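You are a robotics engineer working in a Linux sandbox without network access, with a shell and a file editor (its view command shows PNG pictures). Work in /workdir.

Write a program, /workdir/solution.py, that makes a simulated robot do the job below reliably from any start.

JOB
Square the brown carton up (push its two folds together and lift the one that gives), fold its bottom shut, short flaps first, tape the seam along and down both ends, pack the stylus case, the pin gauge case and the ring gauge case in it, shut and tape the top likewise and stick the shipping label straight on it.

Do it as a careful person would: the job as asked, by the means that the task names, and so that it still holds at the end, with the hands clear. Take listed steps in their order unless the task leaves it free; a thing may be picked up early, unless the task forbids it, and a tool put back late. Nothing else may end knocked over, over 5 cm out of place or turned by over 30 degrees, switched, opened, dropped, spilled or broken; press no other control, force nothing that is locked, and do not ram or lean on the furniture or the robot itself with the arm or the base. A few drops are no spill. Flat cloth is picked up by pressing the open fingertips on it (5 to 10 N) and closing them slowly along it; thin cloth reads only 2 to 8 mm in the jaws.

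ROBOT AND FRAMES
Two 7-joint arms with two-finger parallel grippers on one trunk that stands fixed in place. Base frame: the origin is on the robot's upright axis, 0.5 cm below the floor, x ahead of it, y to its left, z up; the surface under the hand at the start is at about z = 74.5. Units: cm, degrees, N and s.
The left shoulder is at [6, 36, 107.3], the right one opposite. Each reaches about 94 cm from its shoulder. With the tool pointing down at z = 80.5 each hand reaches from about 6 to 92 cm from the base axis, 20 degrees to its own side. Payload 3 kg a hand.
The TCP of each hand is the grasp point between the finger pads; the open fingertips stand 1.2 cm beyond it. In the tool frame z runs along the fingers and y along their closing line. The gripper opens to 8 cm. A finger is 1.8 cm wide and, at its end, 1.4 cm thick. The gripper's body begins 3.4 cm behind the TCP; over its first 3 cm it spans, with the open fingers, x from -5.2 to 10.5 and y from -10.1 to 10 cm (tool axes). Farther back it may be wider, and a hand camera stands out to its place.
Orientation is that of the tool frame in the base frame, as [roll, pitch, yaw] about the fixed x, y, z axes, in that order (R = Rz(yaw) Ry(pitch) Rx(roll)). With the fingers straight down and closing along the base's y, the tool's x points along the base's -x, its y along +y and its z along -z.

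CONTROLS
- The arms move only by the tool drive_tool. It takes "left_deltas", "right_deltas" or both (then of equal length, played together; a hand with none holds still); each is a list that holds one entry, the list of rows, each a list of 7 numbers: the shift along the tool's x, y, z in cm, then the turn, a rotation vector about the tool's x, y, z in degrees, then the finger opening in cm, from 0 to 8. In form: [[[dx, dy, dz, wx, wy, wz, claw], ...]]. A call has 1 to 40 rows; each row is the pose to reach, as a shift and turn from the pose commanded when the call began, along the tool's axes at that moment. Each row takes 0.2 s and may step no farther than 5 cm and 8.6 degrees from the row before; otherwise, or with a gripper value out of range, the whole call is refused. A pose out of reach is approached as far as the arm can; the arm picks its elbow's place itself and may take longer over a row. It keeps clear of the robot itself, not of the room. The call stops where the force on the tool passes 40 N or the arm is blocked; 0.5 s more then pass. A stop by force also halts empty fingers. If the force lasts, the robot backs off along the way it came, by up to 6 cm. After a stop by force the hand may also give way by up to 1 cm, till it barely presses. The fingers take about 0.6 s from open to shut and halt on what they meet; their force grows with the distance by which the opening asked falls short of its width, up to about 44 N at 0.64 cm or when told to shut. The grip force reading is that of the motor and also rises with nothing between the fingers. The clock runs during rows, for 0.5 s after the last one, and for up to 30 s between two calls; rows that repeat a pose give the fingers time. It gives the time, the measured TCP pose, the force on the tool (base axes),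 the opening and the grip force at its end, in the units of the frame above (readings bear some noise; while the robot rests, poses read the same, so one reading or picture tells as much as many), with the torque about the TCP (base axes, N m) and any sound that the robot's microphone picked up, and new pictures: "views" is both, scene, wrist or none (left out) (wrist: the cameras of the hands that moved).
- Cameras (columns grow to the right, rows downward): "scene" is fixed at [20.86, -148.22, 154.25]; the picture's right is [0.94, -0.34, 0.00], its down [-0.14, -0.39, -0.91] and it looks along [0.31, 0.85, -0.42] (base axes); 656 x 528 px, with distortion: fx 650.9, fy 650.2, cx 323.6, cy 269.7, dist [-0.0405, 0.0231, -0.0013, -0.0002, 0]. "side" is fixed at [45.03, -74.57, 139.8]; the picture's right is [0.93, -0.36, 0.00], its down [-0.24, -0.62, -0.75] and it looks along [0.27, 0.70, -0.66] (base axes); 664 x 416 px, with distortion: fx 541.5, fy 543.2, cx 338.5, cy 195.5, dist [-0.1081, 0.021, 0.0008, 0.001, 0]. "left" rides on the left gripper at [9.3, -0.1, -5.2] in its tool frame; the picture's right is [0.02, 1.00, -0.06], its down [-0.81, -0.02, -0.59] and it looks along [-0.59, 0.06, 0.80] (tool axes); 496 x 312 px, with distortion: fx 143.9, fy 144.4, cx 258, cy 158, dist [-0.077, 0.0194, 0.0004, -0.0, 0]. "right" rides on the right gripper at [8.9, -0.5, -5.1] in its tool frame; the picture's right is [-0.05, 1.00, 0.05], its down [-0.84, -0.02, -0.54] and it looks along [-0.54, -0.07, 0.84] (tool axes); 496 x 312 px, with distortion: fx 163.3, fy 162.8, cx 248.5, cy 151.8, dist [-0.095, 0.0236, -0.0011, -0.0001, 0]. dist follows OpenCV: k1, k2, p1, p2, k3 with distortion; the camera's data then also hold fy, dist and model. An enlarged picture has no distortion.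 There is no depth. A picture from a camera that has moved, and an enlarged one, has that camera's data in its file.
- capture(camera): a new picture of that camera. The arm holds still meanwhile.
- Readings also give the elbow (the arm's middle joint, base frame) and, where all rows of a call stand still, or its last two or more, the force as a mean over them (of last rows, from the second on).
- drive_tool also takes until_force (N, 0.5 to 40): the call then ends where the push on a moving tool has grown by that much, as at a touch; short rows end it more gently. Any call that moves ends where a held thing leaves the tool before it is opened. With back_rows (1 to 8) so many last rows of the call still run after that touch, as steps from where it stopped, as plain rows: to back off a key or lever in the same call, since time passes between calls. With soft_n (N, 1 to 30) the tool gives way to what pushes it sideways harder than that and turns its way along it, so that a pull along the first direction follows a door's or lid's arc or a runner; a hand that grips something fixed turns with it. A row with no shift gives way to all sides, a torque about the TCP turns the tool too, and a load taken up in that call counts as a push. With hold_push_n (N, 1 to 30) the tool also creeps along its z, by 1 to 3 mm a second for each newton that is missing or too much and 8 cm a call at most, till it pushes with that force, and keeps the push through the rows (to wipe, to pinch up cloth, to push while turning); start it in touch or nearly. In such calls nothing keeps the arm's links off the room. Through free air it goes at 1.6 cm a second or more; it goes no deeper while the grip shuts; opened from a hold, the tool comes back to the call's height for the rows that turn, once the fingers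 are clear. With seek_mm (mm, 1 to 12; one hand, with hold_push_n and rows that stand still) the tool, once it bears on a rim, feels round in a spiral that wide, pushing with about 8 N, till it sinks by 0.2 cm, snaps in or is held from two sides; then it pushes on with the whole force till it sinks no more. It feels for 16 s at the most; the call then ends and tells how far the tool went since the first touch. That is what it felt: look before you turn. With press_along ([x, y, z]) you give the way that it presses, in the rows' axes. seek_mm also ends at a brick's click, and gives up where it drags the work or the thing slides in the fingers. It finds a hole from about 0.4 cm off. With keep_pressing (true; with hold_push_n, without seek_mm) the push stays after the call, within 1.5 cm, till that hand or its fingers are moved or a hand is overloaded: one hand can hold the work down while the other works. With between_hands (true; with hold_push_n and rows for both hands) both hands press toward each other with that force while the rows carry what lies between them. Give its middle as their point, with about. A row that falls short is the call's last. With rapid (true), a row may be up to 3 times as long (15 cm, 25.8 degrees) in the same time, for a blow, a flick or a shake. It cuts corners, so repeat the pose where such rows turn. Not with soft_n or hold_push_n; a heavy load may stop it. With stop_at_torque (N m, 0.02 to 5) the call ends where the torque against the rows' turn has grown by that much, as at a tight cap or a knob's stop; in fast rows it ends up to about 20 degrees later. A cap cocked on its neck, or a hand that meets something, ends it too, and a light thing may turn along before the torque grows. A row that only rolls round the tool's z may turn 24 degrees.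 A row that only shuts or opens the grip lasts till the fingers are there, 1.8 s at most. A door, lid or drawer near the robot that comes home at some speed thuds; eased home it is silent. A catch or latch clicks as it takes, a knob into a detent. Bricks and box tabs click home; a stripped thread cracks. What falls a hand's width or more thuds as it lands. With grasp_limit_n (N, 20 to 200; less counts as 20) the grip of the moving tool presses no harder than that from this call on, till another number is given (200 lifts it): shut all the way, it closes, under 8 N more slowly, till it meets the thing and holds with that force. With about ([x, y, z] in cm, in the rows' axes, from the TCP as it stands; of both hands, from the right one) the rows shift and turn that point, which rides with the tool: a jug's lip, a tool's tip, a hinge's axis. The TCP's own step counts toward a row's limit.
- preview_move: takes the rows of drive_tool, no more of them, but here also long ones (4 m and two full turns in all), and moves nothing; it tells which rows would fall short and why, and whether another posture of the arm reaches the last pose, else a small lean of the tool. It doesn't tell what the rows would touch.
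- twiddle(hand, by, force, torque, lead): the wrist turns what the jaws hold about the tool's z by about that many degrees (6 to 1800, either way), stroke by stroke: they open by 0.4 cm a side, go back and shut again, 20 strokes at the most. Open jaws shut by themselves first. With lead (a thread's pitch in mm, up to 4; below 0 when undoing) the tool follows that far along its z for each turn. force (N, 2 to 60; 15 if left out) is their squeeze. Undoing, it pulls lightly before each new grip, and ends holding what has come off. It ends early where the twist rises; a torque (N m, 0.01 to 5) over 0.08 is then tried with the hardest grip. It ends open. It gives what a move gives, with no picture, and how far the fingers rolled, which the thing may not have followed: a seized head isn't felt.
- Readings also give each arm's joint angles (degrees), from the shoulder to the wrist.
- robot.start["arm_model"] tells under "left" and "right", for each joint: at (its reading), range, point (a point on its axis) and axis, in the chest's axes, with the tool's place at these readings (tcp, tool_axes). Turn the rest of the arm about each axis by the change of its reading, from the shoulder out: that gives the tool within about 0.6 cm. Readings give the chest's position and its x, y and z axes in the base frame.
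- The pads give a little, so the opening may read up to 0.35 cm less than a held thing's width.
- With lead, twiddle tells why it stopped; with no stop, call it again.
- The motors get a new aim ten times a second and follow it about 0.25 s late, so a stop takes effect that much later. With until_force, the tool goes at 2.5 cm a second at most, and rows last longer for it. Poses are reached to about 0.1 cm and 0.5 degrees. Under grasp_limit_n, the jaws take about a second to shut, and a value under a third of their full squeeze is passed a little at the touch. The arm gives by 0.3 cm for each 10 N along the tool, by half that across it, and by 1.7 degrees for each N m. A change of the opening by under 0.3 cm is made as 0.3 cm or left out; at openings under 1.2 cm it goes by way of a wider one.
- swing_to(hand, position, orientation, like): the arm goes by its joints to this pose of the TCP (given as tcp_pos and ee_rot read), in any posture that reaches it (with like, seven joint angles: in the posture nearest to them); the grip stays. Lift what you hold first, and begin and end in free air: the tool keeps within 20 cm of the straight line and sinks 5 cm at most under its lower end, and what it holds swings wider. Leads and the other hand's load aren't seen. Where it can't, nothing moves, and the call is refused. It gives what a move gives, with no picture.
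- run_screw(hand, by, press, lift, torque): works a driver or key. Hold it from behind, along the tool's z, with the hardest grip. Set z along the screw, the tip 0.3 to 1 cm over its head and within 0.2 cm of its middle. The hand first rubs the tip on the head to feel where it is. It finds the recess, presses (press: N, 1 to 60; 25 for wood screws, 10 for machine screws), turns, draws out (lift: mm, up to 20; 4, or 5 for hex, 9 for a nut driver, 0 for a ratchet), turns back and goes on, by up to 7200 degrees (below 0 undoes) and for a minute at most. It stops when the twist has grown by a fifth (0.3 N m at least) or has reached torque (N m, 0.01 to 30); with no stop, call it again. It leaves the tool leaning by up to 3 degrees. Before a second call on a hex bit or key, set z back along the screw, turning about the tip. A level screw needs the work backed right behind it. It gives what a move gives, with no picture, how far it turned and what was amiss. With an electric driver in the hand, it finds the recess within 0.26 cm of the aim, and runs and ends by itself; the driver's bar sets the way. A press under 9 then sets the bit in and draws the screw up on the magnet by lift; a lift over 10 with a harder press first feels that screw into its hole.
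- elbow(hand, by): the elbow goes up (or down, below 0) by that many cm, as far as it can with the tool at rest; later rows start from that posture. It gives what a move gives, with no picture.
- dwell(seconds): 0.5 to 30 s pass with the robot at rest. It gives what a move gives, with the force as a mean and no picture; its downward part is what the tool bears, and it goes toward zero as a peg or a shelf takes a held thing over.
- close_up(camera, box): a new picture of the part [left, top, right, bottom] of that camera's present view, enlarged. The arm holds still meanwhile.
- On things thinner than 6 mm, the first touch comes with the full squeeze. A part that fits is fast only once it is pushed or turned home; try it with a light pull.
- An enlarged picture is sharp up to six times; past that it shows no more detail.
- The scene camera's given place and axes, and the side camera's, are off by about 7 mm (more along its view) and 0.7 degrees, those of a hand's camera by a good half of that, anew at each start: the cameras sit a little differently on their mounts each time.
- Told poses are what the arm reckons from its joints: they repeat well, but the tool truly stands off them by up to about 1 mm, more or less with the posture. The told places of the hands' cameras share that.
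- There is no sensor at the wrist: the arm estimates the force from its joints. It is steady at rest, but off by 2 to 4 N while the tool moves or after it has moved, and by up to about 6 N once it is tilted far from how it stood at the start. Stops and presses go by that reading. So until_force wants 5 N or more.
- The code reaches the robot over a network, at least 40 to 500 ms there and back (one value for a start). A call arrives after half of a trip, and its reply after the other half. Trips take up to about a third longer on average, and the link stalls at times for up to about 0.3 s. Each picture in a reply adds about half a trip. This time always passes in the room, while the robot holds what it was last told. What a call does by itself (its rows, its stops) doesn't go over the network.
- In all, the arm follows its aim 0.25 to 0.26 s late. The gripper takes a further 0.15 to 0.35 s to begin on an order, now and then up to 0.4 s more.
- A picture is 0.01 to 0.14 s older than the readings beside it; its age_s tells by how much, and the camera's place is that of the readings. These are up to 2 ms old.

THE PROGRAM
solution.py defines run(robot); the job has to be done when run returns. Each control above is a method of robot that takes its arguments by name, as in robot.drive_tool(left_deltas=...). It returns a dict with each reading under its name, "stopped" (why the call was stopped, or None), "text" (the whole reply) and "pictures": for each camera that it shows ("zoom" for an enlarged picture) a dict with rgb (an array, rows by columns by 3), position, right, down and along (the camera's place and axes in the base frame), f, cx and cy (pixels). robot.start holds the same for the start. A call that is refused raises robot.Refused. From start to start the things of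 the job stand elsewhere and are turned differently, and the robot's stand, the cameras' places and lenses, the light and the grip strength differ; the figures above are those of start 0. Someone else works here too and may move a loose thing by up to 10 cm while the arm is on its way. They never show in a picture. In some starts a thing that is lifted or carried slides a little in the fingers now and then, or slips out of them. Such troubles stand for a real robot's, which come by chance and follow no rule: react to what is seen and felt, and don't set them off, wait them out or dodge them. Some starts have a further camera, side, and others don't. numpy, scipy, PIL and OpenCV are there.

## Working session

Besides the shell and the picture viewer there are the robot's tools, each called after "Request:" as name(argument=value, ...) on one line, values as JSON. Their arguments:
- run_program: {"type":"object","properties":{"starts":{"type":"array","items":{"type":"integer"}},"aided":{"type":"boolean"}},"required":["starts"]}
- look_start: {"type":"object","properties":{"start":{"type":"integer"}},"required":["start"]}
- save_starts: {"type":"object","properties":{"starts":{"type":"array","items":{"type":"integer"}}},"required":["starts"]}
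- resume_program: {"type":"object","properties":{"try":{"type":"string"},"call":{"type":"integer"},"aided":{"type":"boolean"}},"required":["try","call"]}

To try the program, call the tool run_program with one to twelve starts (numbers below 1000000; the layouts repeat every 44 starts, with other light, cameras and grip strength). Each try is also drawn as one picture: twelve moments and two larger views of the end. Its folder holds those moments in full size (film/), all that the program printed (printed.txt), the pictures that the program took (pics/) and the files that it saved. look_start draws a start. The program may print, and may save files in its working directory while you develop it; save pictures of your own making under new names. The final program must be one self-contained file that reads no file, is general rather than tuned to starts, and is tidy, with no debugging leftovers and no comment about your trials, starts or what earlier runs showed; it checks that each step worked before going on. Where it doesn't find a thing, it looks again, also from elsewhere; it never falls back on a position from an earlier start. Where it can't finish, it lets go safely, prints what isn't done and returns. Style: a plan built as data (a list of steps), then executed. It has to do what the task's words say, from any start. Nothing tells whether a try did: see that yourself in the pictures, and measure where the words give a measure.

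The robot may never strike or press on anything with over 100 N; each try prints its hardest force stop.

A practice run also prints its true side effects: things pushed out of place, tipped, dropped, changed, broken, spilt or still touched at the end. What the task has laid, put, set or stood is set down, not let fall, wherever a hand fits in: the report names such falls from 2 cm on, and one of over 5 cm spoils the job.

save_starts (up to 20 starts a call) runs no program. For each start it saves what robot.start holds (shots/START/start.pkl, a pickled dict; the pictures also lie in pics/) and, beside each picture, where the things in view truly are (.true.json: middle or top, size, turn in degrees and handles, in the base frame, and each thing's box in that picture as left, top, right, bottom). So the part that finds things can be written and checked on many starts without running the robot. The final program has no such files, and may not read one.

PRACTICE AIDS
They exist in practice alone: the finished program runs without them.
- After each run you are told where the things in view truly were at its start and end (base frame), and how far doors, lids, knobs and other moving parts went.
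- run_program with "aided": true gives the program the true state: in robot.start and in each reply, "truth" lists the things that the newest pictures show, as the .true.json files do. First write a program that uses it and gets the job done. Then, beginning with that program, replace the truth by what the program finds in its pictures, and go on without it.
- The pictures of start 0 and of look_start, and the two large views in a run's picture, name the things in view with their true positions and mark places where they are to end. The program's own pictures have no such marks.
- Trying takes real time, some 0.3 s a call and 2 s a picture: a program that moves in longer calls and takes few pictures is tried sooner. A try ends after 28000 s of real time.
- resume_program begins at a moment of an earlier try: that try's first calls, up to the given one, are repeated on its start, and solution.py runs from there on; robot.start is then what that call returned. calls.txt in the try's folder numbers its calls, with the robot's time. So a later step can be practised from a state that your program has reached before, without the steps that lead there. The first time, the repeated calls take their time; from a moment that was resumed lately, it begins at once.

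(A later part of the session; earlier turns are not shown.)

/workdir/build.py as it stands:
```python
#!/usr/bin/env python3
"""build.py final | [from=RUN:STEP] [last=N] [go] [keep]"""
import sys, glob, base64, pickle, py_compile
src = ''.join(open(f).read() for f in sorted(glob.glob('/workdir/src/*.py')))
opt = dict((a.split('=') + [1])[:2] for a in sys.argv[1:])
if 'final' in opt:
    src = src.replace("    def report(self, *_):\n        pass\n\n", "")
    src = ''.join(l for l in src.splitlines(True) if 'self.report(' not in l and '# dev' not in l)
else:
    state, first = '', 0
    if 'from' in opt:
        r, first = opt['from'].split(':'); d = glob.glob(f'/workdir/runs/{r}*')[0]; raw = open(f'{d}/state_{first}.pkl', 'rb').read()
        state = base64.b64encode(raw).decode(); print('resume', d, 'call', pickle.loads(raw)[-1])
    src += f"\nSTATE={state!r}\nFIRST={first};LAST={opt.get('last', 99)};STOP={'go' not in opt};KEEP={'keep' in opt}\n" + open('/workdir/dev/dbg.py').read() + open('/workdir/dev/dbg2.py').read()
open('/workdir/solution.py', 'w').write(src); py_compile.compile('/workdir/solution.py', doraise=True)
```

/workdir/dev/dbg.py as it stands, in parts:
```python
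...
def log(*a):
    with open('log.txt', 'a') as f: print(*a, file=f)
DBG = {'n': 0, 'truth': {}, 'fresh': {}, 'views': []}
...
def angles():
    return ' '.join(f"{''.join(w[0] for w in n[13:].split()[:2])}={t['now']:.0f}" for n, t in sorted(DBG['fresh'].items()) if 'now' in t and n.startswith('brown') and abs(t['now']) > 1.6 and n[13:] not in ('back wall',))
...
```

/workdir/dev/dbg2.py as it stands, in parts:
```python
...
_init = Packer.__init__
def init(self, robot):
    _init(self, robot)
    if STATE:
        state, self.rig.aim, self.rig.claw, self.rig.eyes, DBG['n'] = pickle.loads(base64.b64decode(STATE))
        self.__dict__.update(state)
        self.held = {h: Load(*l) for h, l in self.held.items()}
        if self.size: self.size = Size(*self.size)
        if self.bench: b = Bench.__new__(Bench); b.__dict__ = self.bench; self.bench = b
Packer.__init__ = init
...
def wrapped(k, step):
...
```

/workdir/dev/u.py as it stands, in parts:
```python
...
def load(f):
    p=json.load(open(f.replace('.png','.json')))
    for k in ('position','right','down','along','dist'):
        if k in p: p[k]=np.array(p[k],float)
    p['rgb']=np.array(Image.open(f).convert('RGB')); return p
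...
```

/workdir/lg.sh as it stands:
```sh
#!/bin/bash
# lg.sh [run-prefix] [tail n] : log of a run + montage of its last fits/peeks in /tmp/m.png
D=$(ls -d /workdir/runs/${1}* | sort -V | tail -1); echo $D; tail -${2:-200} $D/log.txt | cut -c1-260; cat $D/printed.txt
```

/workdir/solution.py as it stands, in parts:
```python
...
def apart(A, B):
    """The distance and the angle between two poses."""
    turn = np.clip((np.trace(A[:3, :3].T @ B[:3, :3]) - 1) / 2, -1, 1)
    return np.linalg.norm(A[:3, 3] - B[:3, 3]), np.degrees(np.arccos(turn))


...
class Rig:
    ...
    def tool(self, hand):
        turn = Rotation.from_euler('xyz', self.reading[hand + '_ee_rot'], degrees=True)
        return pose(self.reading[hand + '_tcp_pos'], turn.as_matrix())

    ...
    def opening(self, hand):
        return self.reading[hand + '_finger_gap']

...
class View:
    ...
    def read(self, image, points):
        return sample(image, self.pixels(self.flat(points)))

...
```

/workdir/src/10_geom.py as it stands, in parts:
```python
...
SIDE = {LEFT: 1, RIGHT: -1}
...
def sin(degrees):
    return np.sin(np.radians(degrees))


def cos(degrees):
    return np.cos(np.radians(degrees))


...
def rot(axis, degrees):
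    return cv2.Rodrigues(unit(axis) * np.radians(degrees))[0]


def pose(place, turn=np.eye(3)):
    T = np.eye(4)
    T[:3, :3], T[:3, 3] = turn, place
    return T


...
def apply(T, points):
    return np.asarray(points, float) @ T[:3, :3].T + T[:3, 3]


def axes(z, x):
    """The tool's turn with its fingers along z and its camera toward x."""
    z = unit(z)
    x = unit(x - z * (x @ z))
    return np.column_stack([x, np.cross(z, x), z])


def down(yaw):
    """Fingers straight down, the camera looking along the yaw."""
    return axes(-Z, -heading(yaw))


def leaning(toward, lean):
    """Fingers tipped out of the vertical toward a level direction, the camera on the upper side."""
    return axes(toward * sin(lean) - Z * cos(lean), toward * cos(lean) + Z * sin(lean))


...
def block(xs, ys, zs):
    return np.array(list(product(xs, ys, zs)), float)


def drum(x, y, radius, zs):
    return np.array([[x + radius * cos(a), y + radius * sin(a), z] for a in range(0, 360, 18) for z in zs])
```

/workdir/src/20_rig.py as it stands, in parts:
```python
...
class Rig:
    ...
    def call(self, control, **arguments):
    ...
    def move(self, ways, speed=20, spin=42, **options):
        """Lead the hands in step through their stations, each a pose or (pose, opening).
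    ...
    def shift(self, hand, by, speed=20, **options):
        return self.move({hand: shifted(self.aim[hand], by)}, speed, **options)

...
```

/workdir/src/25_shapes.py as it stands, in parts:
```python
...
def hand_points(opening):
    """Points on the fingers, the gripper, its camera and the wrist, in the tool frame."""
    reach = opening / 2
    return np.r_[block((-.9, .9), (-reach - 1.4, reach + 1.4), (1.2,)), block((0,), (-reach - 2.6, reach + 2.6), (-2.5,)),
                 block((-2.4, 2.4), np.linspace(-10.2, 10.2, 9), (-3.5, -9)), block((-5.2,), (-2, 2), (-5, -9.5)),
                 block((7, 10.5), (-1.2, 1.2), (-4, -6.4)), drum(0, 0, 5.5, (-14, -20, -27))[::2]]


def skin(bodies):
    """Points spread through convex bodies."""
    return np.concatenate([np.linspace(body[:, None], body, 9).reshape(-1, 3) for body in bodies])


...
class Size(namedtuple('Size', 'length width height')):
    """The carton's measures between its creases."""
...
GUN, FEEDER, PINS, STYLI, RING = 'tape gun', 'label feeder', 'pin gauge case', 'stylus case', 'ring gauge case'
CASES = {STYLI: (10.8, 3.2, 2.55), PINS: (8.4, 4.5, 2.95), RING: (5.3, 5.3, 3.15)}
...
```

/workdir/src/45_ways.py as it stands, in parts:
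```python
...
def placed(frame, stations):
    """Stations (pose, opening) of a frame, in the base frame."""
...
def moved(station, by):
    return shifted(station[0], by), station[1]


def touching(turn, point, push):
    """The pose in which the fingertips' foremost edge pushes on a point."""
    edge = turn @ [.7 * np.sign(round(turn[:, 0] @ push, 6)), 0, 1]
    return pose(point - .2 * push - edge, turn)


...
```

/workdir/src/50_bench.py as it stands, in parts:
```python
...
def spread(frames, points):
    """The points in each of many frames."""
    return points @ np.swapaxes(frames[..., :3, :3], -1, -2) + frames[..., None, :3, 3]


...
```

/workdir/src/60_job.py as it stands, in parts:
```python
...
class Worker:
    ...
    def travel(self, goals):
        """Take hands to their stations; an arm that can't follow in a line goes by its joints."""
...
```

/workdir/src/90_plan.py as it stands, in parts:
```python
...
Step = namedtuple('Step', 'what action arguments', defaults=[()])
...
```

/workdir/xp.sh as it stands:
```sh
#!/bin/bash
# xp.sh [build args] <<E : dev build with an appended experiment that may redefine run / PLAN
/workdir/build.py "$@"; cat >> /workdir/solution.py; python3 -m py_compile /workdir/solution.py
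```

Request:
resume_program(try="070_start2", call=139, aided=true)

```text
start 2: the program ran to its end; ended at 464 s after 45 calls; force stops 0; side effects: parcel styli was dropped, not set down; parcel pins was dropped, not set down; parcel ring was dropped, not set down; stylus case was let fall 12 cm into its place; pin gauge case was let fall 10 cm into its place; ring gauge case was let fall 11 cm into its place; picture: runs/077_start2/film.png
truly, at the start (base frame, cm): brown carton middle [64.6, -13.0, 75.0], turned -87.0 degrees; stylus case middle [64.8, 15.0, 76.2], turned -15.0 degrees; brown carton inside top [60.2, -13.2, 82.4], turned -87.0 degrees; pin gauge case middle [62.2, 3.1, 76.4], turned -134.0 degrees; ring gauge case middle [76.2, 5.6, 76.5], turned -95.0 degrees; shipping label middle [86.7, 12.5, 82.4], turned -100.0 degrees; brown carton back bottom flap middle [56.6, -27.9, 75.9], turned to 0.0 degrees (shut 90.0, open 0.0); brown carton right bottom flap middle [57.2, -30.5, 75.3], turned to -0.0 degrees (shut 90.0, open 0.0); brown carton back wall middle [65.3, -27.4, 75.9], turned to 178.0 degrees (shut 90.0, open 0.0); brown carton right wall middle [65.5, -30.1, 75.3], turned to 2.0 degrees (shut 90.0, open 0.0); brown carton front bottom flap middle [55.9, -13.5, 75.0], turned to 0.0 degrees (shut 90.0, open 0.0); brown carton left bottom flap middle [56.1, -10.8, 75.7], turned to 0.0 degrees (shut 90.0, open 0.0); brown carton back top flap middle [74.0, -27.0, 75.9], turned to 0.0 degrees (shut 90.0, open 0.0); brown carton right top flap middle [73.8, -29.6, 75.3], turned to -0.0 degrees (shut 90.0, open 0.0); brown carton left wall middle [64.5, -10.4, 75.7], turned to 2.0 degrees (shut 90.0, open 0.0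); brown carton front top flap middle [73.3, -12.6, 75.0], turned to 0.0 degrees (shut 90.0, open 0.0)
truly, at the end (base frame, cm): brown carton middle [62.1, -18.7, 80.1], turned -75.0 degrees; stylus case middle [55.1, -20.9, 76.6], turned -164.0 degrees; pin gauge case middle [53.8, -16.3, 77.1], turned 16.0 degrees; ring gauge case middle [56.6, -25.8, 77.2], turned -164.0 degrees; shipping label middle [86.7, 12.5, 82.4], turned -100.0 degrees; brown carton right top flap middle [57.6, -30.4, 88.4], turned to 0.0 degrees (shut 90.0, open 0.0); brown carton front top flap middle [62.0, -18.7, 88.8], turned to 0.5 degrees (shut 90.0, open 0.0); brown carton back top flap middle [47.9, -22.7, 88.8], turned to 0.9 degrees (shut 90.0, open 0.0); brown carton right wall middle [57.6, -30.4, 80.1], turned to 89.5 degrees (shut 90.0, open 0.0); brown carton back wall middle [47.8, -22.7, 80.1], turned to 90.5 degrees (shut 90.0, open 0.0); brown carton right bottom flap middle [56.6, -26.8, 75.4], turned to 89.7 degrees (shut 90.0, open 0.0); brown carton left top flap middle [52.2, -10.9, 88.4], turned to -1.3 degrees (shut 90.0, open 0.0); brown carton front bottom flap middle [58.5, -19.6, 75.0], turned to 90.0 degrees (shut 90.0, open 0.0); brown carton back bottom flap middle [51.4, -21.7, 75.0], turned to 90.0 degrees (shut 90.0, open 0.0); brown carton left wall middle [52.3, -11.0, 80.1], turned to 89.5 degrees (shut 90.0, open 0.0); brown carton left bottom flap middle [53.3, -14.6, 75.4], turned to 89.7 degrees (shut 90.0, open 0.0)
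truly, parts that move: brown carton back bottom flap turns from 90 (shut) to 0 (open) degrees: 0 at the start, 0 to 90.3 on the way, 90 at the end; brown carton right bottom flap turns from 90 (shut) to 0 (open) degrees: -0 at the start, -0 to 90 on the way, 89.7 at the end; brown carton back wall turns from 90 (shut) to 0 (open) degrees: 178 at the start, 90.5 to 178 on the way, 90.5 at the end; brown carton right wall turns from 90 (shut) to 0 (open) degrees: 2 at the start, 2 to 89.5 on the way, 89.5 at the end; brown carton front bottom flap turns from 90 (shut) to 0 (open) degrees: 0 at the start, 0 to 90.3 on the way, 90 at the end; brown carton left bottom flap turns from 90 (shut) to 0 (open) degrees: 0 at the start, 0 to 90 on the way, 89.7 at the end; brown carton back top flap turns from 90 (shut) to 0 (open) degrees: 0 at the start, 0 to 1.2 on the way, 0.9 at the end; brown carton right top flap turns from 90 (shut) to 0 (open) degrees: -0 at the start, -0 to -0 on the way, 0 at the end
```

```bash
cd /workdir && ./lg.sh 07 80 | sed -E 's/ [a-z]{2}=(90|89)//g'
```

```text
/workdir/runs/077_start2
== 8 turn the carton over (call 139)
#140 t=354.8 l:[62.9 -7.2 84.8] e=0.10 F=[-0 -0 0] g=3.0 r:[ 47.8 -35.7 84.7] e=0.13 F=[ 1 3 -0] g=3.0 
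#141 t=357.5 l:[ 61.8 -10.4 84.8] e=0.51 F=[3 6 0] g=3.0 r:[ 49.1 -32.4 84.8] e=0.22 F=[-2 -4 -0] g=3.0 
#142 t=366.3 l:[56.9 -8.9 93.7] e=0.45 F=[ 0 7 -0] g=3.0 r:[ 54.5 -33.9 93.9] e=0.27 F=[ 4 -2 0] g=3.0 
#143 t=374.9 l:[59.8 -9.6 86.3] e=0.40 F=[1 4 0] g=3.1 r:[ 51.1 -33.3 86.4] e=0.32 F=[ 1 -2 0] g=3.0 
#144 t=376.6 l:[59.7 -9.5 83.9] e=0.39 F=[1 7 0] g=3.1 r:[ 51.1 -33.3 83.8] e=0.29 F=[ 1 -3 1] g=3.0 
#145 t=378.4 l:[61.3 -6.5 83.9] e=0.02 F=[-1 1 0] g=3.0 r:[ 49.3 -36.4 83.9] e=0.10 F=[ 2 3 -0] g=3.0 
#146 t=384.2 l:[ 38 6.6 114.9] e=0.05 F=[-1 -1 -1] g=0.0 r:[ 38 -49.4 114.9] e=0.08 F=[-1 2 0] g=0.0 
   carton 0.76 55.27 -21.51 105.76 74.86 90.00 0.00 0.00
== 9 pack the stylus case (call 148)
#149 t=389.4 l:[65.1 15.2 85.9] e=0.09 F=[ 0 -0 -0] g=8.0 
   stylus case 0.62 64.79 15.06 164.31 74.86 1.04 | true [64.8, 15.0, 76.2] -15.0 
   stylus case 1.00 64.84 15.07 164.82 74.86 1.03 | true [64.8, 15.0, 76.2] -15.0 
#152 t=391.8 l:[64.7 15 80.9] e=0.12 F=[ 0 -0 -1] g=6.4 
#153 t=394.2 l:[64.8 15 76.9] e=0.09 F=[-0 -0 1] g=6.4 
#154 t=396.8 l:[64.8 15 76.9] e=0.10 F=[-0 -0 1] g=3.4 
#155 t=398.4 l:[64.7 15.1 82.9] e=0.16 F=[-0 -0 -1] g=3.4 
#156 t=406.6 l:[ 55.4 -21.5 89.7] e=0.19 F=[ 0 -0 -0] g=3.4 r:[ 37.9 -53.5 115 ] e=0.13 F=[-1 3 0] g=0.0 
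#157 t=408.4 l:[ 55.4 -21.5 89.6] e=0.18 F=[ 0 -0 -0] g=4.8 heard: thud
#158 t=409.8 l:[ 55.4 -21.5 99.6] e=0.17 F=[ 0 -0 -1] g=4.8 
== 10 pack the pin gauge case (call 159)
#160 t=415.6 l:[61 -2.1 97.1] e=0.11 F=[ 0 -0 -1] g=8.0 r:[ 37.9 -50.4 114.9] e=0.09 F=[ 0 2 -0] g=0.0 
#161 t=418.1 l:[62.4 3.1 86.4] e=0.12 F=[1 0 1] g=8.0 r:[ 37.9 -49.6 114.9] e=0.10 F=[-2 3 -0] g=0.0 
   pin gauge case 0.83 62.13 3.14 45.80 74.86 1.03 | true [62.2, 3.1, 76.4] -134.0 
   pin gauge case 1.00 62.17 3.20 45.69 74.86 1.03 | true [62.2, 3.1, 76.4] -134.0 
#164 t=420.6 l:[62.1 3.1 81.3] e=0.06 F=[-0 0 -0] g=7.6 
#165 t=422.9 l:[62.1 3.1 77.3] e=0.07 F=[ 1 -0 0] g=7.6 
#166 t=424.7 l:[62.1 3.2 77.3] e=0.06 F=[ 0 -1 -1] g=4.7 
#167 t=426.2 l:[62.1 3.2 83.3] e=0.09 F=[ 0 -0 -2] g=4.7 
#168 t=433.8 l:[ 55.7 -11.9 97.6] e=0.07 F=[ 1 1 -1] g=4.7 
#169 t=436.8 l:[ 53.8 -16.2 89.6] e=0.12 F=[ 0 -1 -2] g=4.7 lt=-3 
#170 t=438.5 l:[ 53.8 -16.2 89.6] e=0.15 F=[ 1 -1 1] g=6.0 lt=-2 heard: thud
#171 t=439.9 l:[ 53.9 -16.2 99.6] e=0.15 F=[ 1 -1 -1] g=6.0 
== 11 pack the ring gauge case (call 172)
#173 t=445.9 l:[75.3 5.6 86.4] e=0.06 F=[0 1 0] g=8.0 
   ring gauge case 0.73 76.11 5.65 83.52 74.86 1.04 | true [76.2, 5.6, 76.5] -95.0 
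   ring gauge case 0.99 76.22 5.67 83.88 74.86 1.04 | true [76.2, 5.6, 76.5] -95.0 
#176 t=448.3 l:[75.2 5.8 81.3] e=0.08 F=[-1 1 -0] g=8.0 
#177 t=450.8 l:[76.2 5.7 77.5] e=0.08 F=[ 0 0 -0] g=8.0 
#178 t=452.8 l:[76.2 5.7 77.5] e=0.06 F=[ 1 0 -1] g=5.7 
#179 t=454.3 l:[75.6 5.8 83.4] e=0.11 F=[ 0 1 -3] g=5.7 
#180 t=460.3 l:[ 56.8 -26.8 89.7] e=0.22 F=[-1 -1 -2] g=5.7 r:[ 37.9 -58.8 114.9] e=0.10 F=[ 0 2 -1] g=0.0 
#181 t=462.0 l:[ 56.8 -26.8 89.6] e=0.10 F=[-0 -1 -0] g=6.7 heard: thud
#182 t=463.0 l:[ 56.8 -26.7 90.7] e=8.79 F=[-1 0 -0] g=6.7 left hand out of reach, approached as far as the arm can: row 1 (row 1: the arm is stretched; short by 2.2 cm and 0.0 degrees)
!! OutOfReach('a pose is out of reach') ['pack:1576', 'shift:224', 'move:201', 'drive:1655']
```

```bash
cd /workdir
./xp.sh from=077:9 <<'E'
def tr(rig, *a):
    rig.call('capture', camera='scene')
    t = DBG['fresh'].get('brown carton') or {}
    log('>>', *a, t.get('centre'), t.get('yaw'), angles())
def spread_flap(half, rim, r, inward, bend, off=0):
    along, push = inward * sin(bend) + Z * cos(bend), -(inward * cos(bend) - Z * sin(bend))
    turn = axes(inward * sin(15) - Z * cos(15), -Z)
    return touching(turn, -(half + .2) * inward + rim * Z + r * along - (.2 + off) * push, push), 5
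def x(self):
    rig, size, frame, rim = self.rig, self.size, self.frame(90), self.rim
    def both(*steps):
        return placed(frame, {h: [spread_flap(size.length / 2, rim - .4, size.flap - 1.8, -SIDE[h] * X, *s) for s in steps] for h in HANDS})
    self.travel({hand: way[0] for hand, way in both((0, 1.2)).items()})
    last = 0
    for top in (-45, -70, -90, -110, -130):
        rig.move(both(*((b, 0) for b in np.linspace(last, top, 8))), 5, until_force=15); tr(rig, top)
        last = min(top + 65, 0)
        rig.move(both(*((b, .3) for b in np.linspace(top, last, 6))), 8); tr(rig, 'rest')
PLAN=[wrapped(9, Step('x', x))]
E
```

```text
resume /workdir/runs/077_start2 call 148
```

Request:
resume_program(try="077_start2", call=148, aided=true)

```text
start 2: the program ran to its end; ended at 423 s after 21 calls; force stops 0; side effects: none; picture: runs/078_start2/film.png
truly, at the start (base frame, cm): brown carton middle [64.6, -13.0, 75.0], turned -87.0 degrees; stylus case middle [64.8, 15.0, 76.2], turned -15.0 degrees; brown carton inside top [60.2, -13.2, 82.4], turned -87.0 degrees; pin gauge case middle [62.2, 3.1, 76.4], turned -134.0 degrees; ring gauge case middle [76.2, 5.6, 76.5], turned -95.0 degrees; shipping label middle [86.7, 12.5, 82.4], turned -100.0 degrees; brown carton back bottom flap middle [56.6, -27.9, 75.9], turned to 0.0 degrees (shut 90.0, open 0.0); brown carton right bottom flap middle [57.2, -30.5, 75.3], turned to -0.0 degrees (shut 90.0, open 0.0); brown carton back wall middle [65.3, -27.4, 75.9], turned to 178.0 degrees (shut 90.0, open 0.0); brown carton right wall middle [65.5, -30.1, 75.3], turned to 2.0 degrees (shut 90.0, open 0.0); brown carton front bottom flap middle [55.9, -13.5, 75.0], turned to 0.0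 degrees (shut 90.0, open 0.0); brown carton left bottom flap middle [56.1, -10.8, 75.7], turned to 0.0 degrees (shut 90.0, open 0.0); brown carton back top flap middle [74.0, -27.0, 75.9], turned to 0.0 degrees (shut 90.0, open 0.0); brown carton right top flap middle [73.8, -29.6, 75.3], turned to -0.0 degrees (shut 90.0, open 0.0); brown carton left wall middle [64.5, -10.4, 75.7], turned to 2.0 degrees (shut 90.0, open 0.0); brown carton front top flap middle [73.3, -12.6, 75.0], turned to 0.0 degrees (shut 90.0, open 0.0)
truly, at the end (base frame, cm): brown carton middle [62.3, -19.6, 80.1], turned -75.0 degrees; stylus case middle [64.8, 15.0, 76.2], turned -15.0 degrees; pin gauge case middle [62.2, 3.1, 76.4], turned -134.0 degrees; ring gauge case middle [76.2, 5.6, 76.5], turned -95.0 degrees; shipping label middle [86.7, 12.5, 82.4], turned -100.0 degrees; brown carton right top flap middle [58.7, -34.6, 86.0], turned to -69.8 degrees (shut 90.0, open 0.0); brown carton left top flap middle [51.6, -8.7, 86.1], turned to -68.4 degrees (shut 90.0, open 0.0); brown carton right wall middle [57.8, -31.3, 80.1], turned to 89.5 degrees (shut 90.0, open 0.0); brown carton left wall middle [52.6, -12.0, 80.1], turned to 89.5 degrees (shut 90.0, open 0.0); brown carton right bottom flap middle [56.8, -27.8, 75.4], turned to 89.8 degrees (shut 90.0, open 0.0); brown carton left bottom flap middle [53.6, -15.5, 75.4], turned to 89.8 degrees (shut 90.0, open 0.0); brown carton front top flap middle [62.3, -19.7, 88.8], turned to 0.5 degrees (shut 90.0, open 0.0); brown carton back top flap middle [48.1, -23.6, 88.8], turned to 0.9 degrees (shut 90.0, open 0.0); brown carton back wall middle [48.1, -23.6, 80.1], turned to 90.5 degrees (shut 90.0, open 0.0); brown carton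 front bottom flap middle [58.8, -20.6, 75.0], turned to 90.1 degrees (shut 90.0, open 0.0); brown carton back bottom flap middle [51.6, -22.6, 75.0], turned to 90.1 degrees (shut 90.0, open 0.0)
truly, parts that move: brown carton back bottom flap turns from 90 (shut) to 0 (open) degrees: 0 at the start, 0 to 90.3 on the way, 90.1 at the end; brown carton right bottom flap turns from 90 (shut) to 0 (open) degrees: -0 at the start, -0 to 90 on the way, 89.8 at the end; brown carton back wall turns from 90 (shut) to 0 (open) degrees: 178 at the start, 90.5 to 178 on the way, 90.5 at the end; brown carton right wall turns from 90 (shut) to 0 (open) degrees: 2 at the start, 2 to 89.5 on the way, 89.5 at the end; brown carton front bottom flap turns from 90 (shut) to 0 (open) degrees: 0 at the start, 0 to 90.3 on the way, 90.1 at the end; brown carton left bottom flap turns from 90 (shut) to 0 (open) degrees: 0 at the start, 0 to 90 on the way, 89.8 at the end; brown carton back top flap turns from 90 (shut) to 0 (open) degrees: 0 at the start, 0 to 1.2 on the way, 0.9 at the end; brown carton right top flap turns from 90 (shut) to 0 (open) degrees: -0 at the start, -131.9 to -0 on the way, -69.8 at the end
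```

```bash
cd /workdir && ./lg.sh 07 80 | sed -E 's/ [a-z]{2}=(90|89)//g'
```

```text
/workdir/runs/078_start2
== 9 x (call 148)
#149 t=388.7 l:[ 53.2 -13.9 91.3] e=0.09 F=[-1 0 1] g=5.0 r:[ 57.4 -29.1 91.3] e=0.09 F=[-1 2 1] g=5.0 
#150 t=391.7 l:[51.8 -8.9 90.2] e=0.36 F=[ 0 -3 2] g=5.0 r:[ 58.8 -34.2 90 ] e=0.16 F=[-2 5 2] g=5.0 lt=-43 rt=-45 
>> -45 [62.5, -19.5, 80.1] -75.0 lt=-43 rt=-45
#152 t=394.1 l:[ 52.7 -13 91 ] e=0.33 F=[-1 0 1] g=5.0 r:[ 57.6 -30.1 91.3] e=0.10 F=[ 0 1 -0] g=5.0 lt=-20 rt=-20 
>> rest [62.5, -19.5, 80.1] -75.0 lt=-20 rt=-20
#154 t=398.1 l:[51.2 -7.4 87.9] e=0.09 F=[ 1 -1 3] g=5.0 r:[ 59.2 -35.5 88.1] e=0.18 F=[-2 6 3] g=5.0 lt=-72 rt=-70 
>> -70 [62.4, -19.4, 80.1] -75.0 lt=-72 rt=-70
#156 t=400.6 l:[ 52.7 -12.4 91 ] e=0.38 F=[-1 0 -1] g=5.0 r:[ 57.8 -30.5 91.3] e=0.05 F=[ 0 2 -1] g=5.0 lt=-36 rt=-35 
>> rest [62.4, -19.4, 80.1] -75.0 lt=-36 rt=-35
#158 t=405.3 l:[51.2 -7.1 86.4] e=0.29 F=[ 0 -2 3] g=5.0 r:[ 59.3 -36 86.2] e=0.13 F=[-2 4 2] g=5.0 lt=-89 rt=-91 
>> -90 [62.4, -19.6, 80.1] -75.0 lt=-89 rt=-91
#160 t=407.8 l:[ 52.2 -10.6 91.1] e=0.07 F=[ 0 0 -1] g=5.0 r:[ 58.3 -32.4 91.1] e=0.08 F=[0 2 1] g=5.0 lt=-46 rt=-47 
>> rest [62.4, -19.6, 80.1] -75.0 lt=-46 rt=-47
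#162 t=412.8 l:[50.8 -5.9 84.1] e=0.26 F=[-0 -2 4] g=5.0 r:[ 59.6 -37.2 83.9] e=0.16 F=[2 4 4] g=5.0 lt=-109 rt=-111 
>> -110 [62.4, -19.6, 80.1] -74.0 lt=-109 rt=-111
#164 t=415.3 l:[51.7 -9 90.2] e=0.08 F=[-1 0 -1] g=5.0 r:[ 58.7 -34.1 90.1] e=0.12 F=[0 2 0] g=5.0 lt=-57 rt=-58 
>> rest [62.4, -19.6, 80.1] -75.0 lt=-57 rt=-58
#166 t=420.3 l:[51 -6.6 82.3] e=0.22 F=[-1 1 3] g=5.0 r:[ 59.4 -36.4 82.2] e=0.16 F=[-0 -0 4] g=5.0 lt=-129 rt=-132 
>> -130 [62.4, -19.6, 80.1] -75.0 lt=-129 rt=-132
#168 t=422.9 l:[51.3 -7.8 88.8] e=0.10 F=[-0 -0 -1] g=5.0 r:[ 59.1 -35.3 88.7] e=0.10 F=[-0 2 0] g=5.0 lt=-68 rt=-70 
>> rest [62.3, -19.6, 80.1] -75.0 lt=-68 rt=-70
== end (call 169)
```

```bash
cd /workdir
./xp.sh from=077:9 <<'E'
def tr(rig, *a):
    rig.call('capture', camera='scene')
    t = DBG['fresh'].get('brown carton') or {}
    log('>>', *a, t.get('centre'), t.get('yaw'), angles())
def lift_flap(half, rim, r, inward, bend, off=0):
    along, push = inward * sin(bend) + Z * cos(bend), (inward * cos(bend) - Z * sin(bend))
    return touching(leaning(inward, 68), -(half + .2) * inward + rim * Z + r * along - (.2 + off) * push, push), 5
def x(self):
    self.carton[:2] += .2, -.9
    rig, size, frame, rim = self.rig, self.size, self.frame(90), self.rim
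    def both(*steps):
        return placed(frame, {h: [lift_flap(size.length / 2, rim - .4, np.interp(s[0], (-50, 0), (size.flap - 1.8, 3.6)), -SIDE[h] * X, *s) for s in steps] for h in HANDS})
    self.travel({h: moved(way[0], SIDE[h] * 4 * frame[:3, 0]) for h, way in both((-80, 0)).items()})
    last = -80
    for top in (-30, 0, 15, 45, 116):
        rig.move(both(*((b, 0) for b in np.linspace(last, top, 12))), 5, until_force=15); tr(rig, top)
        last = max(top - 70, -70)
        rig.move(both(*((b, .3) for b in np.linspace(top, last, 6))), 8); tr(rig, 'rest')
PLAN=[wrapped(9, Step('x', x))]
E
```

```text
resume /workdir/runs/077_start2 call 148
```

Request:
resume_program(try="078_start2", call=169, aided=true)

```text
start 2: the program ran to its end; ended at 427 s after 3 calls; force stops 1, the hardest at 43 N; side effects: parcel left top is still touched; parcel right top is still touched; picture: runs/079_start2/film.png
truly, at the start (base frame, cm): brown carton middle [64.6, -13.0, 75.0], turned -87.0 degrees; stylus case middle [64.8, 15.0, 76.2], turned -15.0 degrees; brown carton inside top [60.2, -13.2, 82.4], turned -87.0 degrees; pin gauge case middle [62.2, 3.1, 76.4], turned -134.0 degrees; ring gauge case middle [76.2, 5.6, 76.5], turned -95.0 degrees; shipping label middle [86.7, 12.5, 82.4], turned -100.0 degrees; brown carton back bottom flap middle [56.6, -27.9, 75.9], turned to 0.0 degrees (shut 90.0, open 0.0); brown carton right bottom flap middle [57.2, -30.5, 75.3], turned to -0.0 degrees (shut 90.0, open 0.0); brown carton back wall middle [65.3, -27.4, 75.9], turned to 178.0 degrees (shut 90.0, open 0.0); brown carton right wall middle [65.5, -30.1, 75.3], turned to 2.0 degrees (shut 90.0, open 0.0); brown carton front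 bottom flap middle [55.9, -13.5, 75.0], turned to 0.0 degrees (shut 90.0, open 0.0); brown carton left bottom flap middle [56.1, -10.8, 75.7], turned to 0.0 degrees (shut 90.0, open 0.0); brown carton back top flap middle [74.0, -27.0, 75.9], turned to 0.0 degrees (shut 90.0, open 0.0); brown carton right top flap middle [73.8, -29.6, 75.3], turned to -0.0 degrees (shut 90.0, open 0.0); brown carton left wall middle [64.5, -10.4, 75.7], turned to 2.0 degrees (shut 90.0, open 0.0); brown carton front top flap middle [73.3, -12.6, 75.0], turned to 0.0 degrees (shut 90.0, open 0.0)
truly, at the end (base frame, cm): brown carton middle [64.3, -18.8, 80.1], turned -77.0 degrees; stylus case middle [64.8, 15.0, 76.2], turned -15.0 degrees; pin gauge case middle [62.2, 3.1, 76.4], turned -134.0 degrees; ring gauge case middle [76.2, 5.6, 76.5], turned -95.0 degrees; shipping label middle [86.7, 12.5, 82.4], turned -100.0 degrees; brown carton right top flap middle [60.3, -33.9, 84.7], turned to -89.6 degrees (shut 90.0, open 0.0); brown carton left top flap middle [53.9, -7.3, 84.7], turned to -90.8 degrees (shut 90.0, open 0.0); brown carton right wall middle [59.4, -30.3, 80.1], turned to 89.5 degrees (shut 90.0, open 0.0); brown carton left wall middle [54.8, -10.8, 80.1], turned to 89.5 degrees (shut 90.0, open 0.0); brown carton right bottom flap middle [58.6, -26.8, 75.4], turned to 89.8 degrees (shut 90.0, open 0.0); brown carton left bottom flap middle [55.7, -14.4, 75.4], turned to 89.8 degrees (shut 90.0, open 0.0); brown carton back top flap middle [50.0, -22.3, 88.8], turned to 1.5 degrees (shut 90.0, open 0.0); brown carton front top flap middle [64.3, -18.8, 88.8], turned to 0.5 degrees (shut 90.0, open 0.0); brown carton back wall middle [49.9, -22.4, 80.1], turned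 to 90.5 degrees (shut 90.0, open 0.0); brown carton back bottom flap middle [53.5, -21.5, 75.0], turned to 90.1 degrees (shut 90.0, open 0.0); brown carton front bottom flap middle [60.7, -19.7, 75.0], turned to 90.1 degrees (shut 90.0, open 0.0)
truly, parts that move: brown carton back bottom flap turns from 90 (shut) to 0 (open) degrees: 0 at the start, 0 to 90.2 on the way, 90.1 at the end; brown carton right bottom flap turns from 90 (shut) to 0 (open) degrees: -0 at the start, -0 to 89.9 on the way, 89.8 at the end; brown carton back wall turns from 90 (shut) to 0 (open) degrees: 178 at the start, 90.5 to 178 on the way, 90.5 at the end; brown carton right wall turns from 90 (shut) to 0 (open) degrees: 2 at the start, 2 to 89.5 on the way, 89.5 at the end; brown carton front bottom flap turns from 90 (shut) to 0 (open) degrees: 0 at the start, 0 to 90.2 on the way, 90.1 at the end; brown carton left bottom flap turns from 90 (shut) to 0 (open) degrees: 0 at the start, 0 to 89.9 on the way, 89.8 at the end; brown carton back top flap turns from 90 (shut) to 0 (open) degrees: 0 at the start, 0 to 1.5 on the way, 1.5 at the end; brown carton right top flap turns from 90 (shut) to 0 (open) degrees: -0 at the start, -131.9 to -0 on the way, -89.6 at the end
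```

```bash
cd /workdir && ./lg.sh 0 80 | sed -E 's/ [a-z]{2}=(90|89)//g' | grep -E '>>|!!'
```

```text
!! Failed('stopped in row 5 (left hand): the force on the tool passed its limit at 43 N (the readings are from after the stop); the commanded pose is now the measured one') ['x:1742', 'travel:1052', 'move:201', 'drive:1655']
```

```bash
cd /workdir && python3 - <<'E'
s=open('/workdir/dev/dbg2.py').read() if 'def init' in open('/workdir/dev/dbg2.py').read() else None
f='/workdir/dev/dbg2.py' if s else '/workdir/dev/dbg.py'
s=open(f).read()
add="        self.__dict__.update(state)\n        for h in HANDS:\n            if apart(self.rig.aim[h], self.rig.tool(h))[0] > 1.2: self.rig.aim[h], self.rig.claw[h] = self.rig.tool(h), round(self.rig.opening(h), 1)\n"
s=s.replace("        self.__dict__.update(state)\n",add); open(f,'w').write(s)
s=open('/workdir/solution.py').read().replace("        self.__dict__.update(state)\n",add); open('/workdir/solution.py','w').write(s)
E
```

```text
(no output)
```

Request:
resume_program(try="078_start2", call=169, aided=true)

```text
start 2: the program ran to its end; ended at 464 s after 23 calls; force stops 1, the hardest at 50 N; side effects: parcel right top is still touched; parcel front top is still touched; picture: runs/080_start2/film.png
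truly, at the start (base frame, cm): brown carton middle [64.6, -13.0, 75.0], turned -87.0 degrees; stylus case middle [64.8, 15.0, 76.2], turned -15.0 degrees; brown carton inside top [60.2, -13.2, 82.4], turned -87.0 degrees; pin gauge case middle [62.2, 3.1, 76.4], turned -134.0 degrees; ring gauge case middle [76.2, 5.6, 76.5], turned -95.0 degrees; shipping label middle [86.7, 12.5, 82.4], turned -100.0 degrees; brown carton back bottom flap middle [56.6, -27.9, 75.9], turned to 0.0 degrees (shut 90.0, open 0.0); brown carton right bottom flap middle [57.2, -30.5, 75.3], turned to -0.0 degrees (shut 90.0, open 0.0); brown carton back wall middle [65.3, -27.4, 75.9], turned to 178.0 degrees (shut 90.0, open 0.0); brown carton right wall middle [65.5, -30.1, 75.3], turned to 2.0 degrees (shut 90.0, open 0.0); brown carton front bottom flap middle [55.9, -13.5, 75.0], turned to 0.0 degrees (shut 90.0, open 0.0); brown carton left bottom flap middle [56.1, -10.8, 75.7], turned to 0.0 degrees (shut 90.0, open 0.0); brown carton back top flap middle [74.0, -27.0, 75.9], turned to 0.0 degrees (shut 90.0, open 0.0); brown carton right top flap middle [73.8, -29.6, 75.3], turned to -0.0 degrees (shut 90.0, open 0.0); brown carton left wall middle [64.5, -10.4, 75.7], turned to 2.0 degrees (shut 90.0, open 0.0); brown carton front top flap middle [73.3, -12.6, 75.0], turned to 0.0 degrees (shut 90.0, open 0.0)
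truly, at the end (base frame, cm): brown carton middle [54.4, -25.3, 80.1], turned -65.0 degrees; stylus case middle [64.8, 15.0, 76.2], turned -15.0 degrees; brown carton inside top [47.7, -28.4, 75.6], turned -65.0 degrees; pin gauge case middle [62.2, 3.1, 76.4], turned -134.0 degrees; ring gauge case middle [76.2, 5.6, 76.5], turned -95.0 degrees; shipping label middle [86.7, 12.5, 82.4], turned -100.0 degrees; brown carton front top flap middle [54.5, -25.3, 88.8], turned to -0.7 degrees (shut 90.0, open 0.0); brown carton right top flap middle [50.4, -34.2, 85.1], turned to 83.6 degrees (shut 90.0, open 0.0); brown carton right wall middle [52.0, -37.5, 80.1], turned to 89.5 degrees (shut 90.0, open 0.0); brown carton left top flap middle [43.2, -18.8, 88.3], turned to -9.2 degrees (shut 90.0, open 0.0); brown carton left wall middle [43.5, -19.4, 80.1], turned to 89.5 degrees (shut 90.0, open 0.0); brown carton right bottom flap middle [50.4, -34.2, 75.4], turned to 89.8 degrees (shut 90.0, open 0.0); brown carton front bottom flap middle [51.1, -26.8, 75.0], turned to 90.1 degrees (shut 90.0, open 0.0); brown carton left bottom flap middle [45.1, -22.7, 75.4], turned to 89.7 degrees (shut 90.0, open 0.0); brown carton back top flap middle [41.1, -31.6, 88.8], turned to 0.8 degrees (shut 90.0, open 0.0); brown carton back bottom flap middle [44.4, -30.1, 75.0], turned to 90.1 degrees (shut 90.0, open 0.0)
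truly, parts that move: brown carton back bottom flap turns from 90 (shut) to 0 (open) degrees: 0 at the start, 0 to 90.1 on the way, 90.1 at the end; brown carton right bottom flap turns from 90 (shut) to 0 (open) degrees: -0 at the start, -0 to 89.8 on the way, 89.8 at the end; brown carton back wall turns from 90 (shut) to 0 (open) degrees: 178 at the start, 90.5 to 178 on the way, 90.5 at the end; brown carton right wall turns from 90 (shut) to 0 (open) degrees: 2 at the start, 2 to 89.5 on the way, 89.5 at the end; brown carton front bottom flap turns from 90 (shut) to 0 (open) degrees: 0 at the start, 0 to 90.1 on the way, 90.1 at the end; brown carton left bottom flap turns from 90 (shut) to 0 (open) degrees: 0 at the start, 0 to 89.7 on the way, 89.7 at the end; brown carton back top flap turns from 90 (shut) to 0 (open) degrees: 0 at the start, 0 to 0.9 on the way, 0.8 at the end; brown carton right top flap turns from 90 (shut) to 0 (open) degrees: -0 at the start, -69.8 to 83.6 on the way, 83.6 at the end
```

```bash
cd /workdir && ./lg.sh 0 80 | sed -E 's/ [a-z]{2}=(90|89)//g' | grep -E '>>|!!'
```

```text
>> -30 [58.9, -22.0, 82.5] -74.0 lt=-53 rt=-55
>> rest [58.8, -21.9, 80.1] -76.0 lt=-53 rt=-55
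>> 0 [57.6, -21.9, 84.7] -74.0 lt=-43 rt=-50
>> rest [57.6, -21.5, 80.1] -75.0 lt=-49 rt=-54
>> 15 [55.8, -22.4, 84.6] -76.0 lt=-46 rt=-47
>> rest [56.5, -21.9, 80.1] -72.0 lt=-49 rt=-54
>> 45 [55.1, -21.5, 84.2] -69.0 lt=-48 rt=-45
>> rest [53.7, -22.4, 80.9] -66.0 lt=-49 rt=8
>> 116 [54.2, -24.7, 80.3] -65.0 lt=10 rt=63
!! Failed('stopped in row 4 (left hand): the force on the tool passed its limit at 50 N (the readings are from after the stop); the commanded pose is now the measured one') ['x:1749', 'move:201', 'drive:1655', 'drive:218']
```

```bash
cd /workdir
python3 - <<'E'
import json,glob,numpy as np
np.set_printoptions(precision=1,suppress=True,linewidth=200)
R=[]
for s in range(40):
    T={}
    for f in glob.glob(f'shots/{s}/**/*.true.json',recursive=True):
        d=json.load(open(f)); d=d if isinstance(d,list) else d.get('things',d)
        T.update({t['name']:t for t in d})
    try: R.append([s,*T['brown carton inside']['size'][:2], sorted(T['brown carton']['size'])[1], *T['stylus case']['size'],*T['pin gauge case']['size'],*T['ring gauge case']['size']])
    except Exception as e: print(s,e)
R=np.array(R); R=R[np.argsort(R[:,1])]
print(R[::3]); print('W-stylus',np.sort(R[:,2]-R[:,4])[:10]); print('L-sum',np.sort(R[:,1]-R[:,5]-R[:,8]-R[:,11]))
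print(T['brown carton'])
E
```

```text
1 'brown carton'
4 'brown carton'
8 'brown carton'
10 'brown carton'
11 'brown carton'
12 'brown carton'
13 'brown carton'
14 'brown carton'
18 'brown carton'
21 'brown carton'
23 'brown carton'
[[31.  16.2 11.7  8.8 10.7  3.1  2.5  8.3  4.4  2.9  5.2  5.2  3.1]
 [19.  16.6 13.5  9.4 10.5  3.1  2.5  8.1  4.3  2.9  5.2  5.2  3.1]
 [29.  16.8 12.9 10.3 10.2  3.   2.4  7.9  4.2  2.8  5.   5.   3. ]
 [34.  17.2 13.7 10.2 11.   3.2  2.6  8.5  4.5  3.   5.4  5.4  3.2]
 [38.  17.5 13.2  9.1 10.3  3.   2.4  8.   4.2  2.8  5.1  5.1  3. ]
 [ 7.  17.6 14.1  9.2 11.3  3.3  2.7  8.7  4.6  3.1  5.5  5.5  3.3]
 [32.  17.7 13.8  8.7 10.7  3.1  2.5  8.2  4.4  2.9  5.2  5.2  3.1]
 [20.  18.3 14.2 10.2 11.2  3.3  2.6  8.7  4.6  3.1  5.5  5.5  3.3]
 [37.  18.5 13.7 10.2 10.7  3.1  2.5  8.3  4.4  2.9  5.2  5.2  3.1]
 [39.  19.6 13.   8.9 10.6  3.1  2.5  8.2  4.3  2.9  5.2  5.2  3.1]]
W-stylus [0.4 0.6 0.7 0.8 1.  1.2 1.2 1.3 1.6 1.6]
L-sum [2.9 3.1 3.4 3.5 3.5 3.6 3.6 4.  4.1 4.1 4.2 4.3 4.3 4.5 4.6 4.7 4.9 5.  5.1 5.2 5.3 5.5 5.5 5.6 5.8 5.8 6.1 7.  7. ]
{'name': 'brown carton', 'centre': [67.2, -35.2, 73.5], 'size': [20.8, 8.9, 0.4], 'yaw': -97.0, 'tilt': 0, 'foot_top_z': [73.3, 73.6], 'box': [85, 121, 158, 154]}
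```

```bash
cd /workdir && python3 - <<'E'
p='src/25_shapes.py'; s=open(p).read()
a=s.index("    reach = opening / 2\n"); b=s.index("def skin(")
s=s[:a]+'''    fingers = [block((-.9, .9), (-y, y), (z,)) for y, z in np.linspace((opening / 2 + 1.4, 1.2), (opening / 2 + 2.6, -2.7), 5)]
    return np.concatenate([*fingers, block((-1.9, 1.9), np.linspace(-10.2, 10.2, 21), (-3.5,)),
                           block((-2.4, 2.4), (-10.2, -7, 7, 10.2), (-5, -7, -9)), block((-5.2,), (-2, 2), (-5, -9.5)),
                           block((4, 6), (0,), (-4.7,)), block((8, 10.5), (-1.2, 1.2), (-4, -6.4)),
                           drum(0, 0, 5.5, (-14, -20, -27))[::2]])


'''+s[b:]
open(p,'w').write(s)
E
cat dev/off.py | head -30; cat > dev/pk.py <<'E'
import sys; sys.path.insert(0,'/workdir/dev')
from off import *
import json,glob
def sizes():
    out=[]
    for s in range(40):
        T={}
        for f in glob.glob(f'/workdir/shots/{s}/**/*.true.json',recursive=True):
            d=json.load(open(f)); d=d if isinstance(d,list) else d.get('things',d)
            T.update({t['name']:t for t in d})
        w=T.get('brown carton') or T['brown carton back wall']; i=T['brown carton inside']['size']
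        out.append((s,Size(i[0]+1.1,i[1]+1.15,sorted(w['size'])[1]),T['stylus case']['size'][0]/10.8))
    return out
def top(size,p):
    rim=size.height+.2
    out=np.abs(p[...,:2])-[size.length/2-.2,size.width/2-.2]
    return np.where(out>0,[rim-.2,rim+.2]+np.minimum(out,size.flap)*.12,.75).max(-1)
def best(size,dims,x,grasp):
    l,w,h=dims
    pts=np.r_[apply(grasp,hand_points(w+.7)),block((-l/2,l/2),(-w/2,w/2),(0,h))]
    forms=list(product((90,-90),range(-24,25,3),range(-33,34,3)))
    fr=np.array([pose([x,0,0],rot(X,hang)@rot(Y,roll)@rot(Z,yaw)) for yaw,roll,hang in forms])
    P=spread(fr,pts); z=(top(size,P)-P[...,2]).max(1); k=z.argmin()
    return z[k]-.75,forms[k][1:]
if __name__=='__main__':
  for label,pitch,share in (('flat centre',0,0),('flat shift',0,.25),('-10 centre',-10,0),('+10 shift',10,.25),('+20 shift.3',20,.3),('-30 backshift',-30,-.25)):
    R=[]
    for s,size,k in sizes():
        D={n:np.multiply(CASES[n],k) for n in CASES}; spare=size.length-sum(d[1] for d in D.values()); g=min((spare-1)/2,3)
        xs={STYLI:size.length/2-g-D[STYLI][1]/2,PINS:-(size.length/2-g-D[PINS][1]/2),RING:(D[PINS][1]-D[STYLI][1])/2}
        R.append([best(size,D[n],xs[n],pose([-share*D[n][0],0,D[n][2]-.3],rot(Y,-pitch)@down(0)))[0] for n in CASES])
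    print(label,np.percentile(R,(0,50,90,100),axis=0).T.round(1).tolist())
E
python3 dev/pk.py
```

```text
import sys,glob,json,pickle,time
sys.path.insert(0,'/workdir/dev')
from PIL import Image
import u
for f in sorted(glob.glob('/workdir/src/*.py')): exec(compile(open(f).read(),f,'exec'))
np.set_printoptions(precision=2,suppress=True,linewidth=200)
def start_view(i,h):
    s=pickle.load(open(f'/workdir/shots/{i}/start.pkl','rb'))
    T=pose(s[h+'_tcp_pos'],Rotation.from_euler('xyz',s[h+'_ee_rot'],degrees=True).as_matrix())
    v=View(s['pictures'][h],T,8,{'mount':np.zeros(6)})
    v.balance(block(range(40,85),range(-70,20),(74,)))
    return v
def draw(v,bodies,im=None,col=(0,255,0),k=1):
    im=cv2.resize(np.uint8(v.picture['rgb']*(.6+.4*v.clear[...,None])),None,fx=k,fy=k,interpolation=cv2.INTER_CUBIC) if im is None else im
    if bodies:
        a,b,s,n=outline(bodies,v);c=np.concatenate(bodies)
        for p in v.pixels(v.flat(c[a]+s*(c[b]-c[a]))):
            if abs(p).max()<5000: cv2.circle(im,tuple(int(x) for x in (p+.5)*k),1,col,-1)
    return im
def crop(v,im,P,k,size=160):
    p=(v.pixels(v.flat(P))+.5)*k;c=(p.min(0)+p.max(0))/2;r=np.ptp(p,axis=0).max()*.7
    s=size/2/r
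    return cv2.warpAffine(im,np.array([[s,0,size/2-s*c[0]],[0,s,size/2-s*c[1]]]),(size,size))
def sheet(ims,cols,f='/tmp/m.png'):
    h=max(i.shape[0] for i in ims);w=max(i.shape[1] for i in ims)
    out=np.zeros((h*((len(ims)-1)//cols+1),w*cols,3),np.uint8)
    for n,i in enumerate(ims):
        if i.ndim==2: i=np.dstack([i]*3)
        out[n//cols*h:n//cols*h+i.shape[0],n%cols*w:n%cols*w+i.shape[1]]=i
    Image.fromarray(out).save(f)Traceback (most recent call last):
  File "/workdir/dev/pk.py", line 28, in <module>
    for s,size,k in sizes():
                    ~~~~~^^
  File "/workdir/dev/pk.py", line 12, in sizes
    out.append((s,Size(i[0]+1.1,i[1]+1.15,sorted(w['size'])[1]),T['stylus case']['size'][0]/10.8))
                                                 ~^^^^^^^^
KeyError: 'size'
```

```bash
cd /workdir && sed -i "s/w=T.get('brown carton') or T\['brown carton back wall'\]/w=T.get('brown carton') or {'size':[0,8.7+s*7%17*.1,20]}/" dev/pk.py && python3 dev/pk.py
```

```text
flat centre [[1.3, 2.0, 2.5, 3.4], [1.1, 1.6, 2.2, 3.2], [1.6, 2.5, 3.3, 3.7]]
flat shift [[1.2, 1.7, 2.0, 2.2], [1.1, 1.4, 1.8, 2.0], [1.5, 2.5, 3.3, 3.7]]
-10 centre [[1.0, 1.8, 2.3, 3.2], [0.8, 1.4, 2.0, 2.7], [1.6, 2.6, 3.4, 3.7]]
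+10 shift [[1.6, 2.0, 2.4, 2.8], [1.3, 1.8, 2.0, 2.2], [1.3, 2.3, 3.1, 3.5]]
+20 shift.3 [[2.0, 2.5, 2.7, 4.5], [1.7, 2.1, 2.3, 2.4], [1.2, 2.2, 2.9, 3.3]]
-30 backshift [[2.0, 2.5, 3.1, 4.7], [1.7, 2.0, 2.3, 3.1], [1.4, 2.3, 3.1, 3.5]]
```

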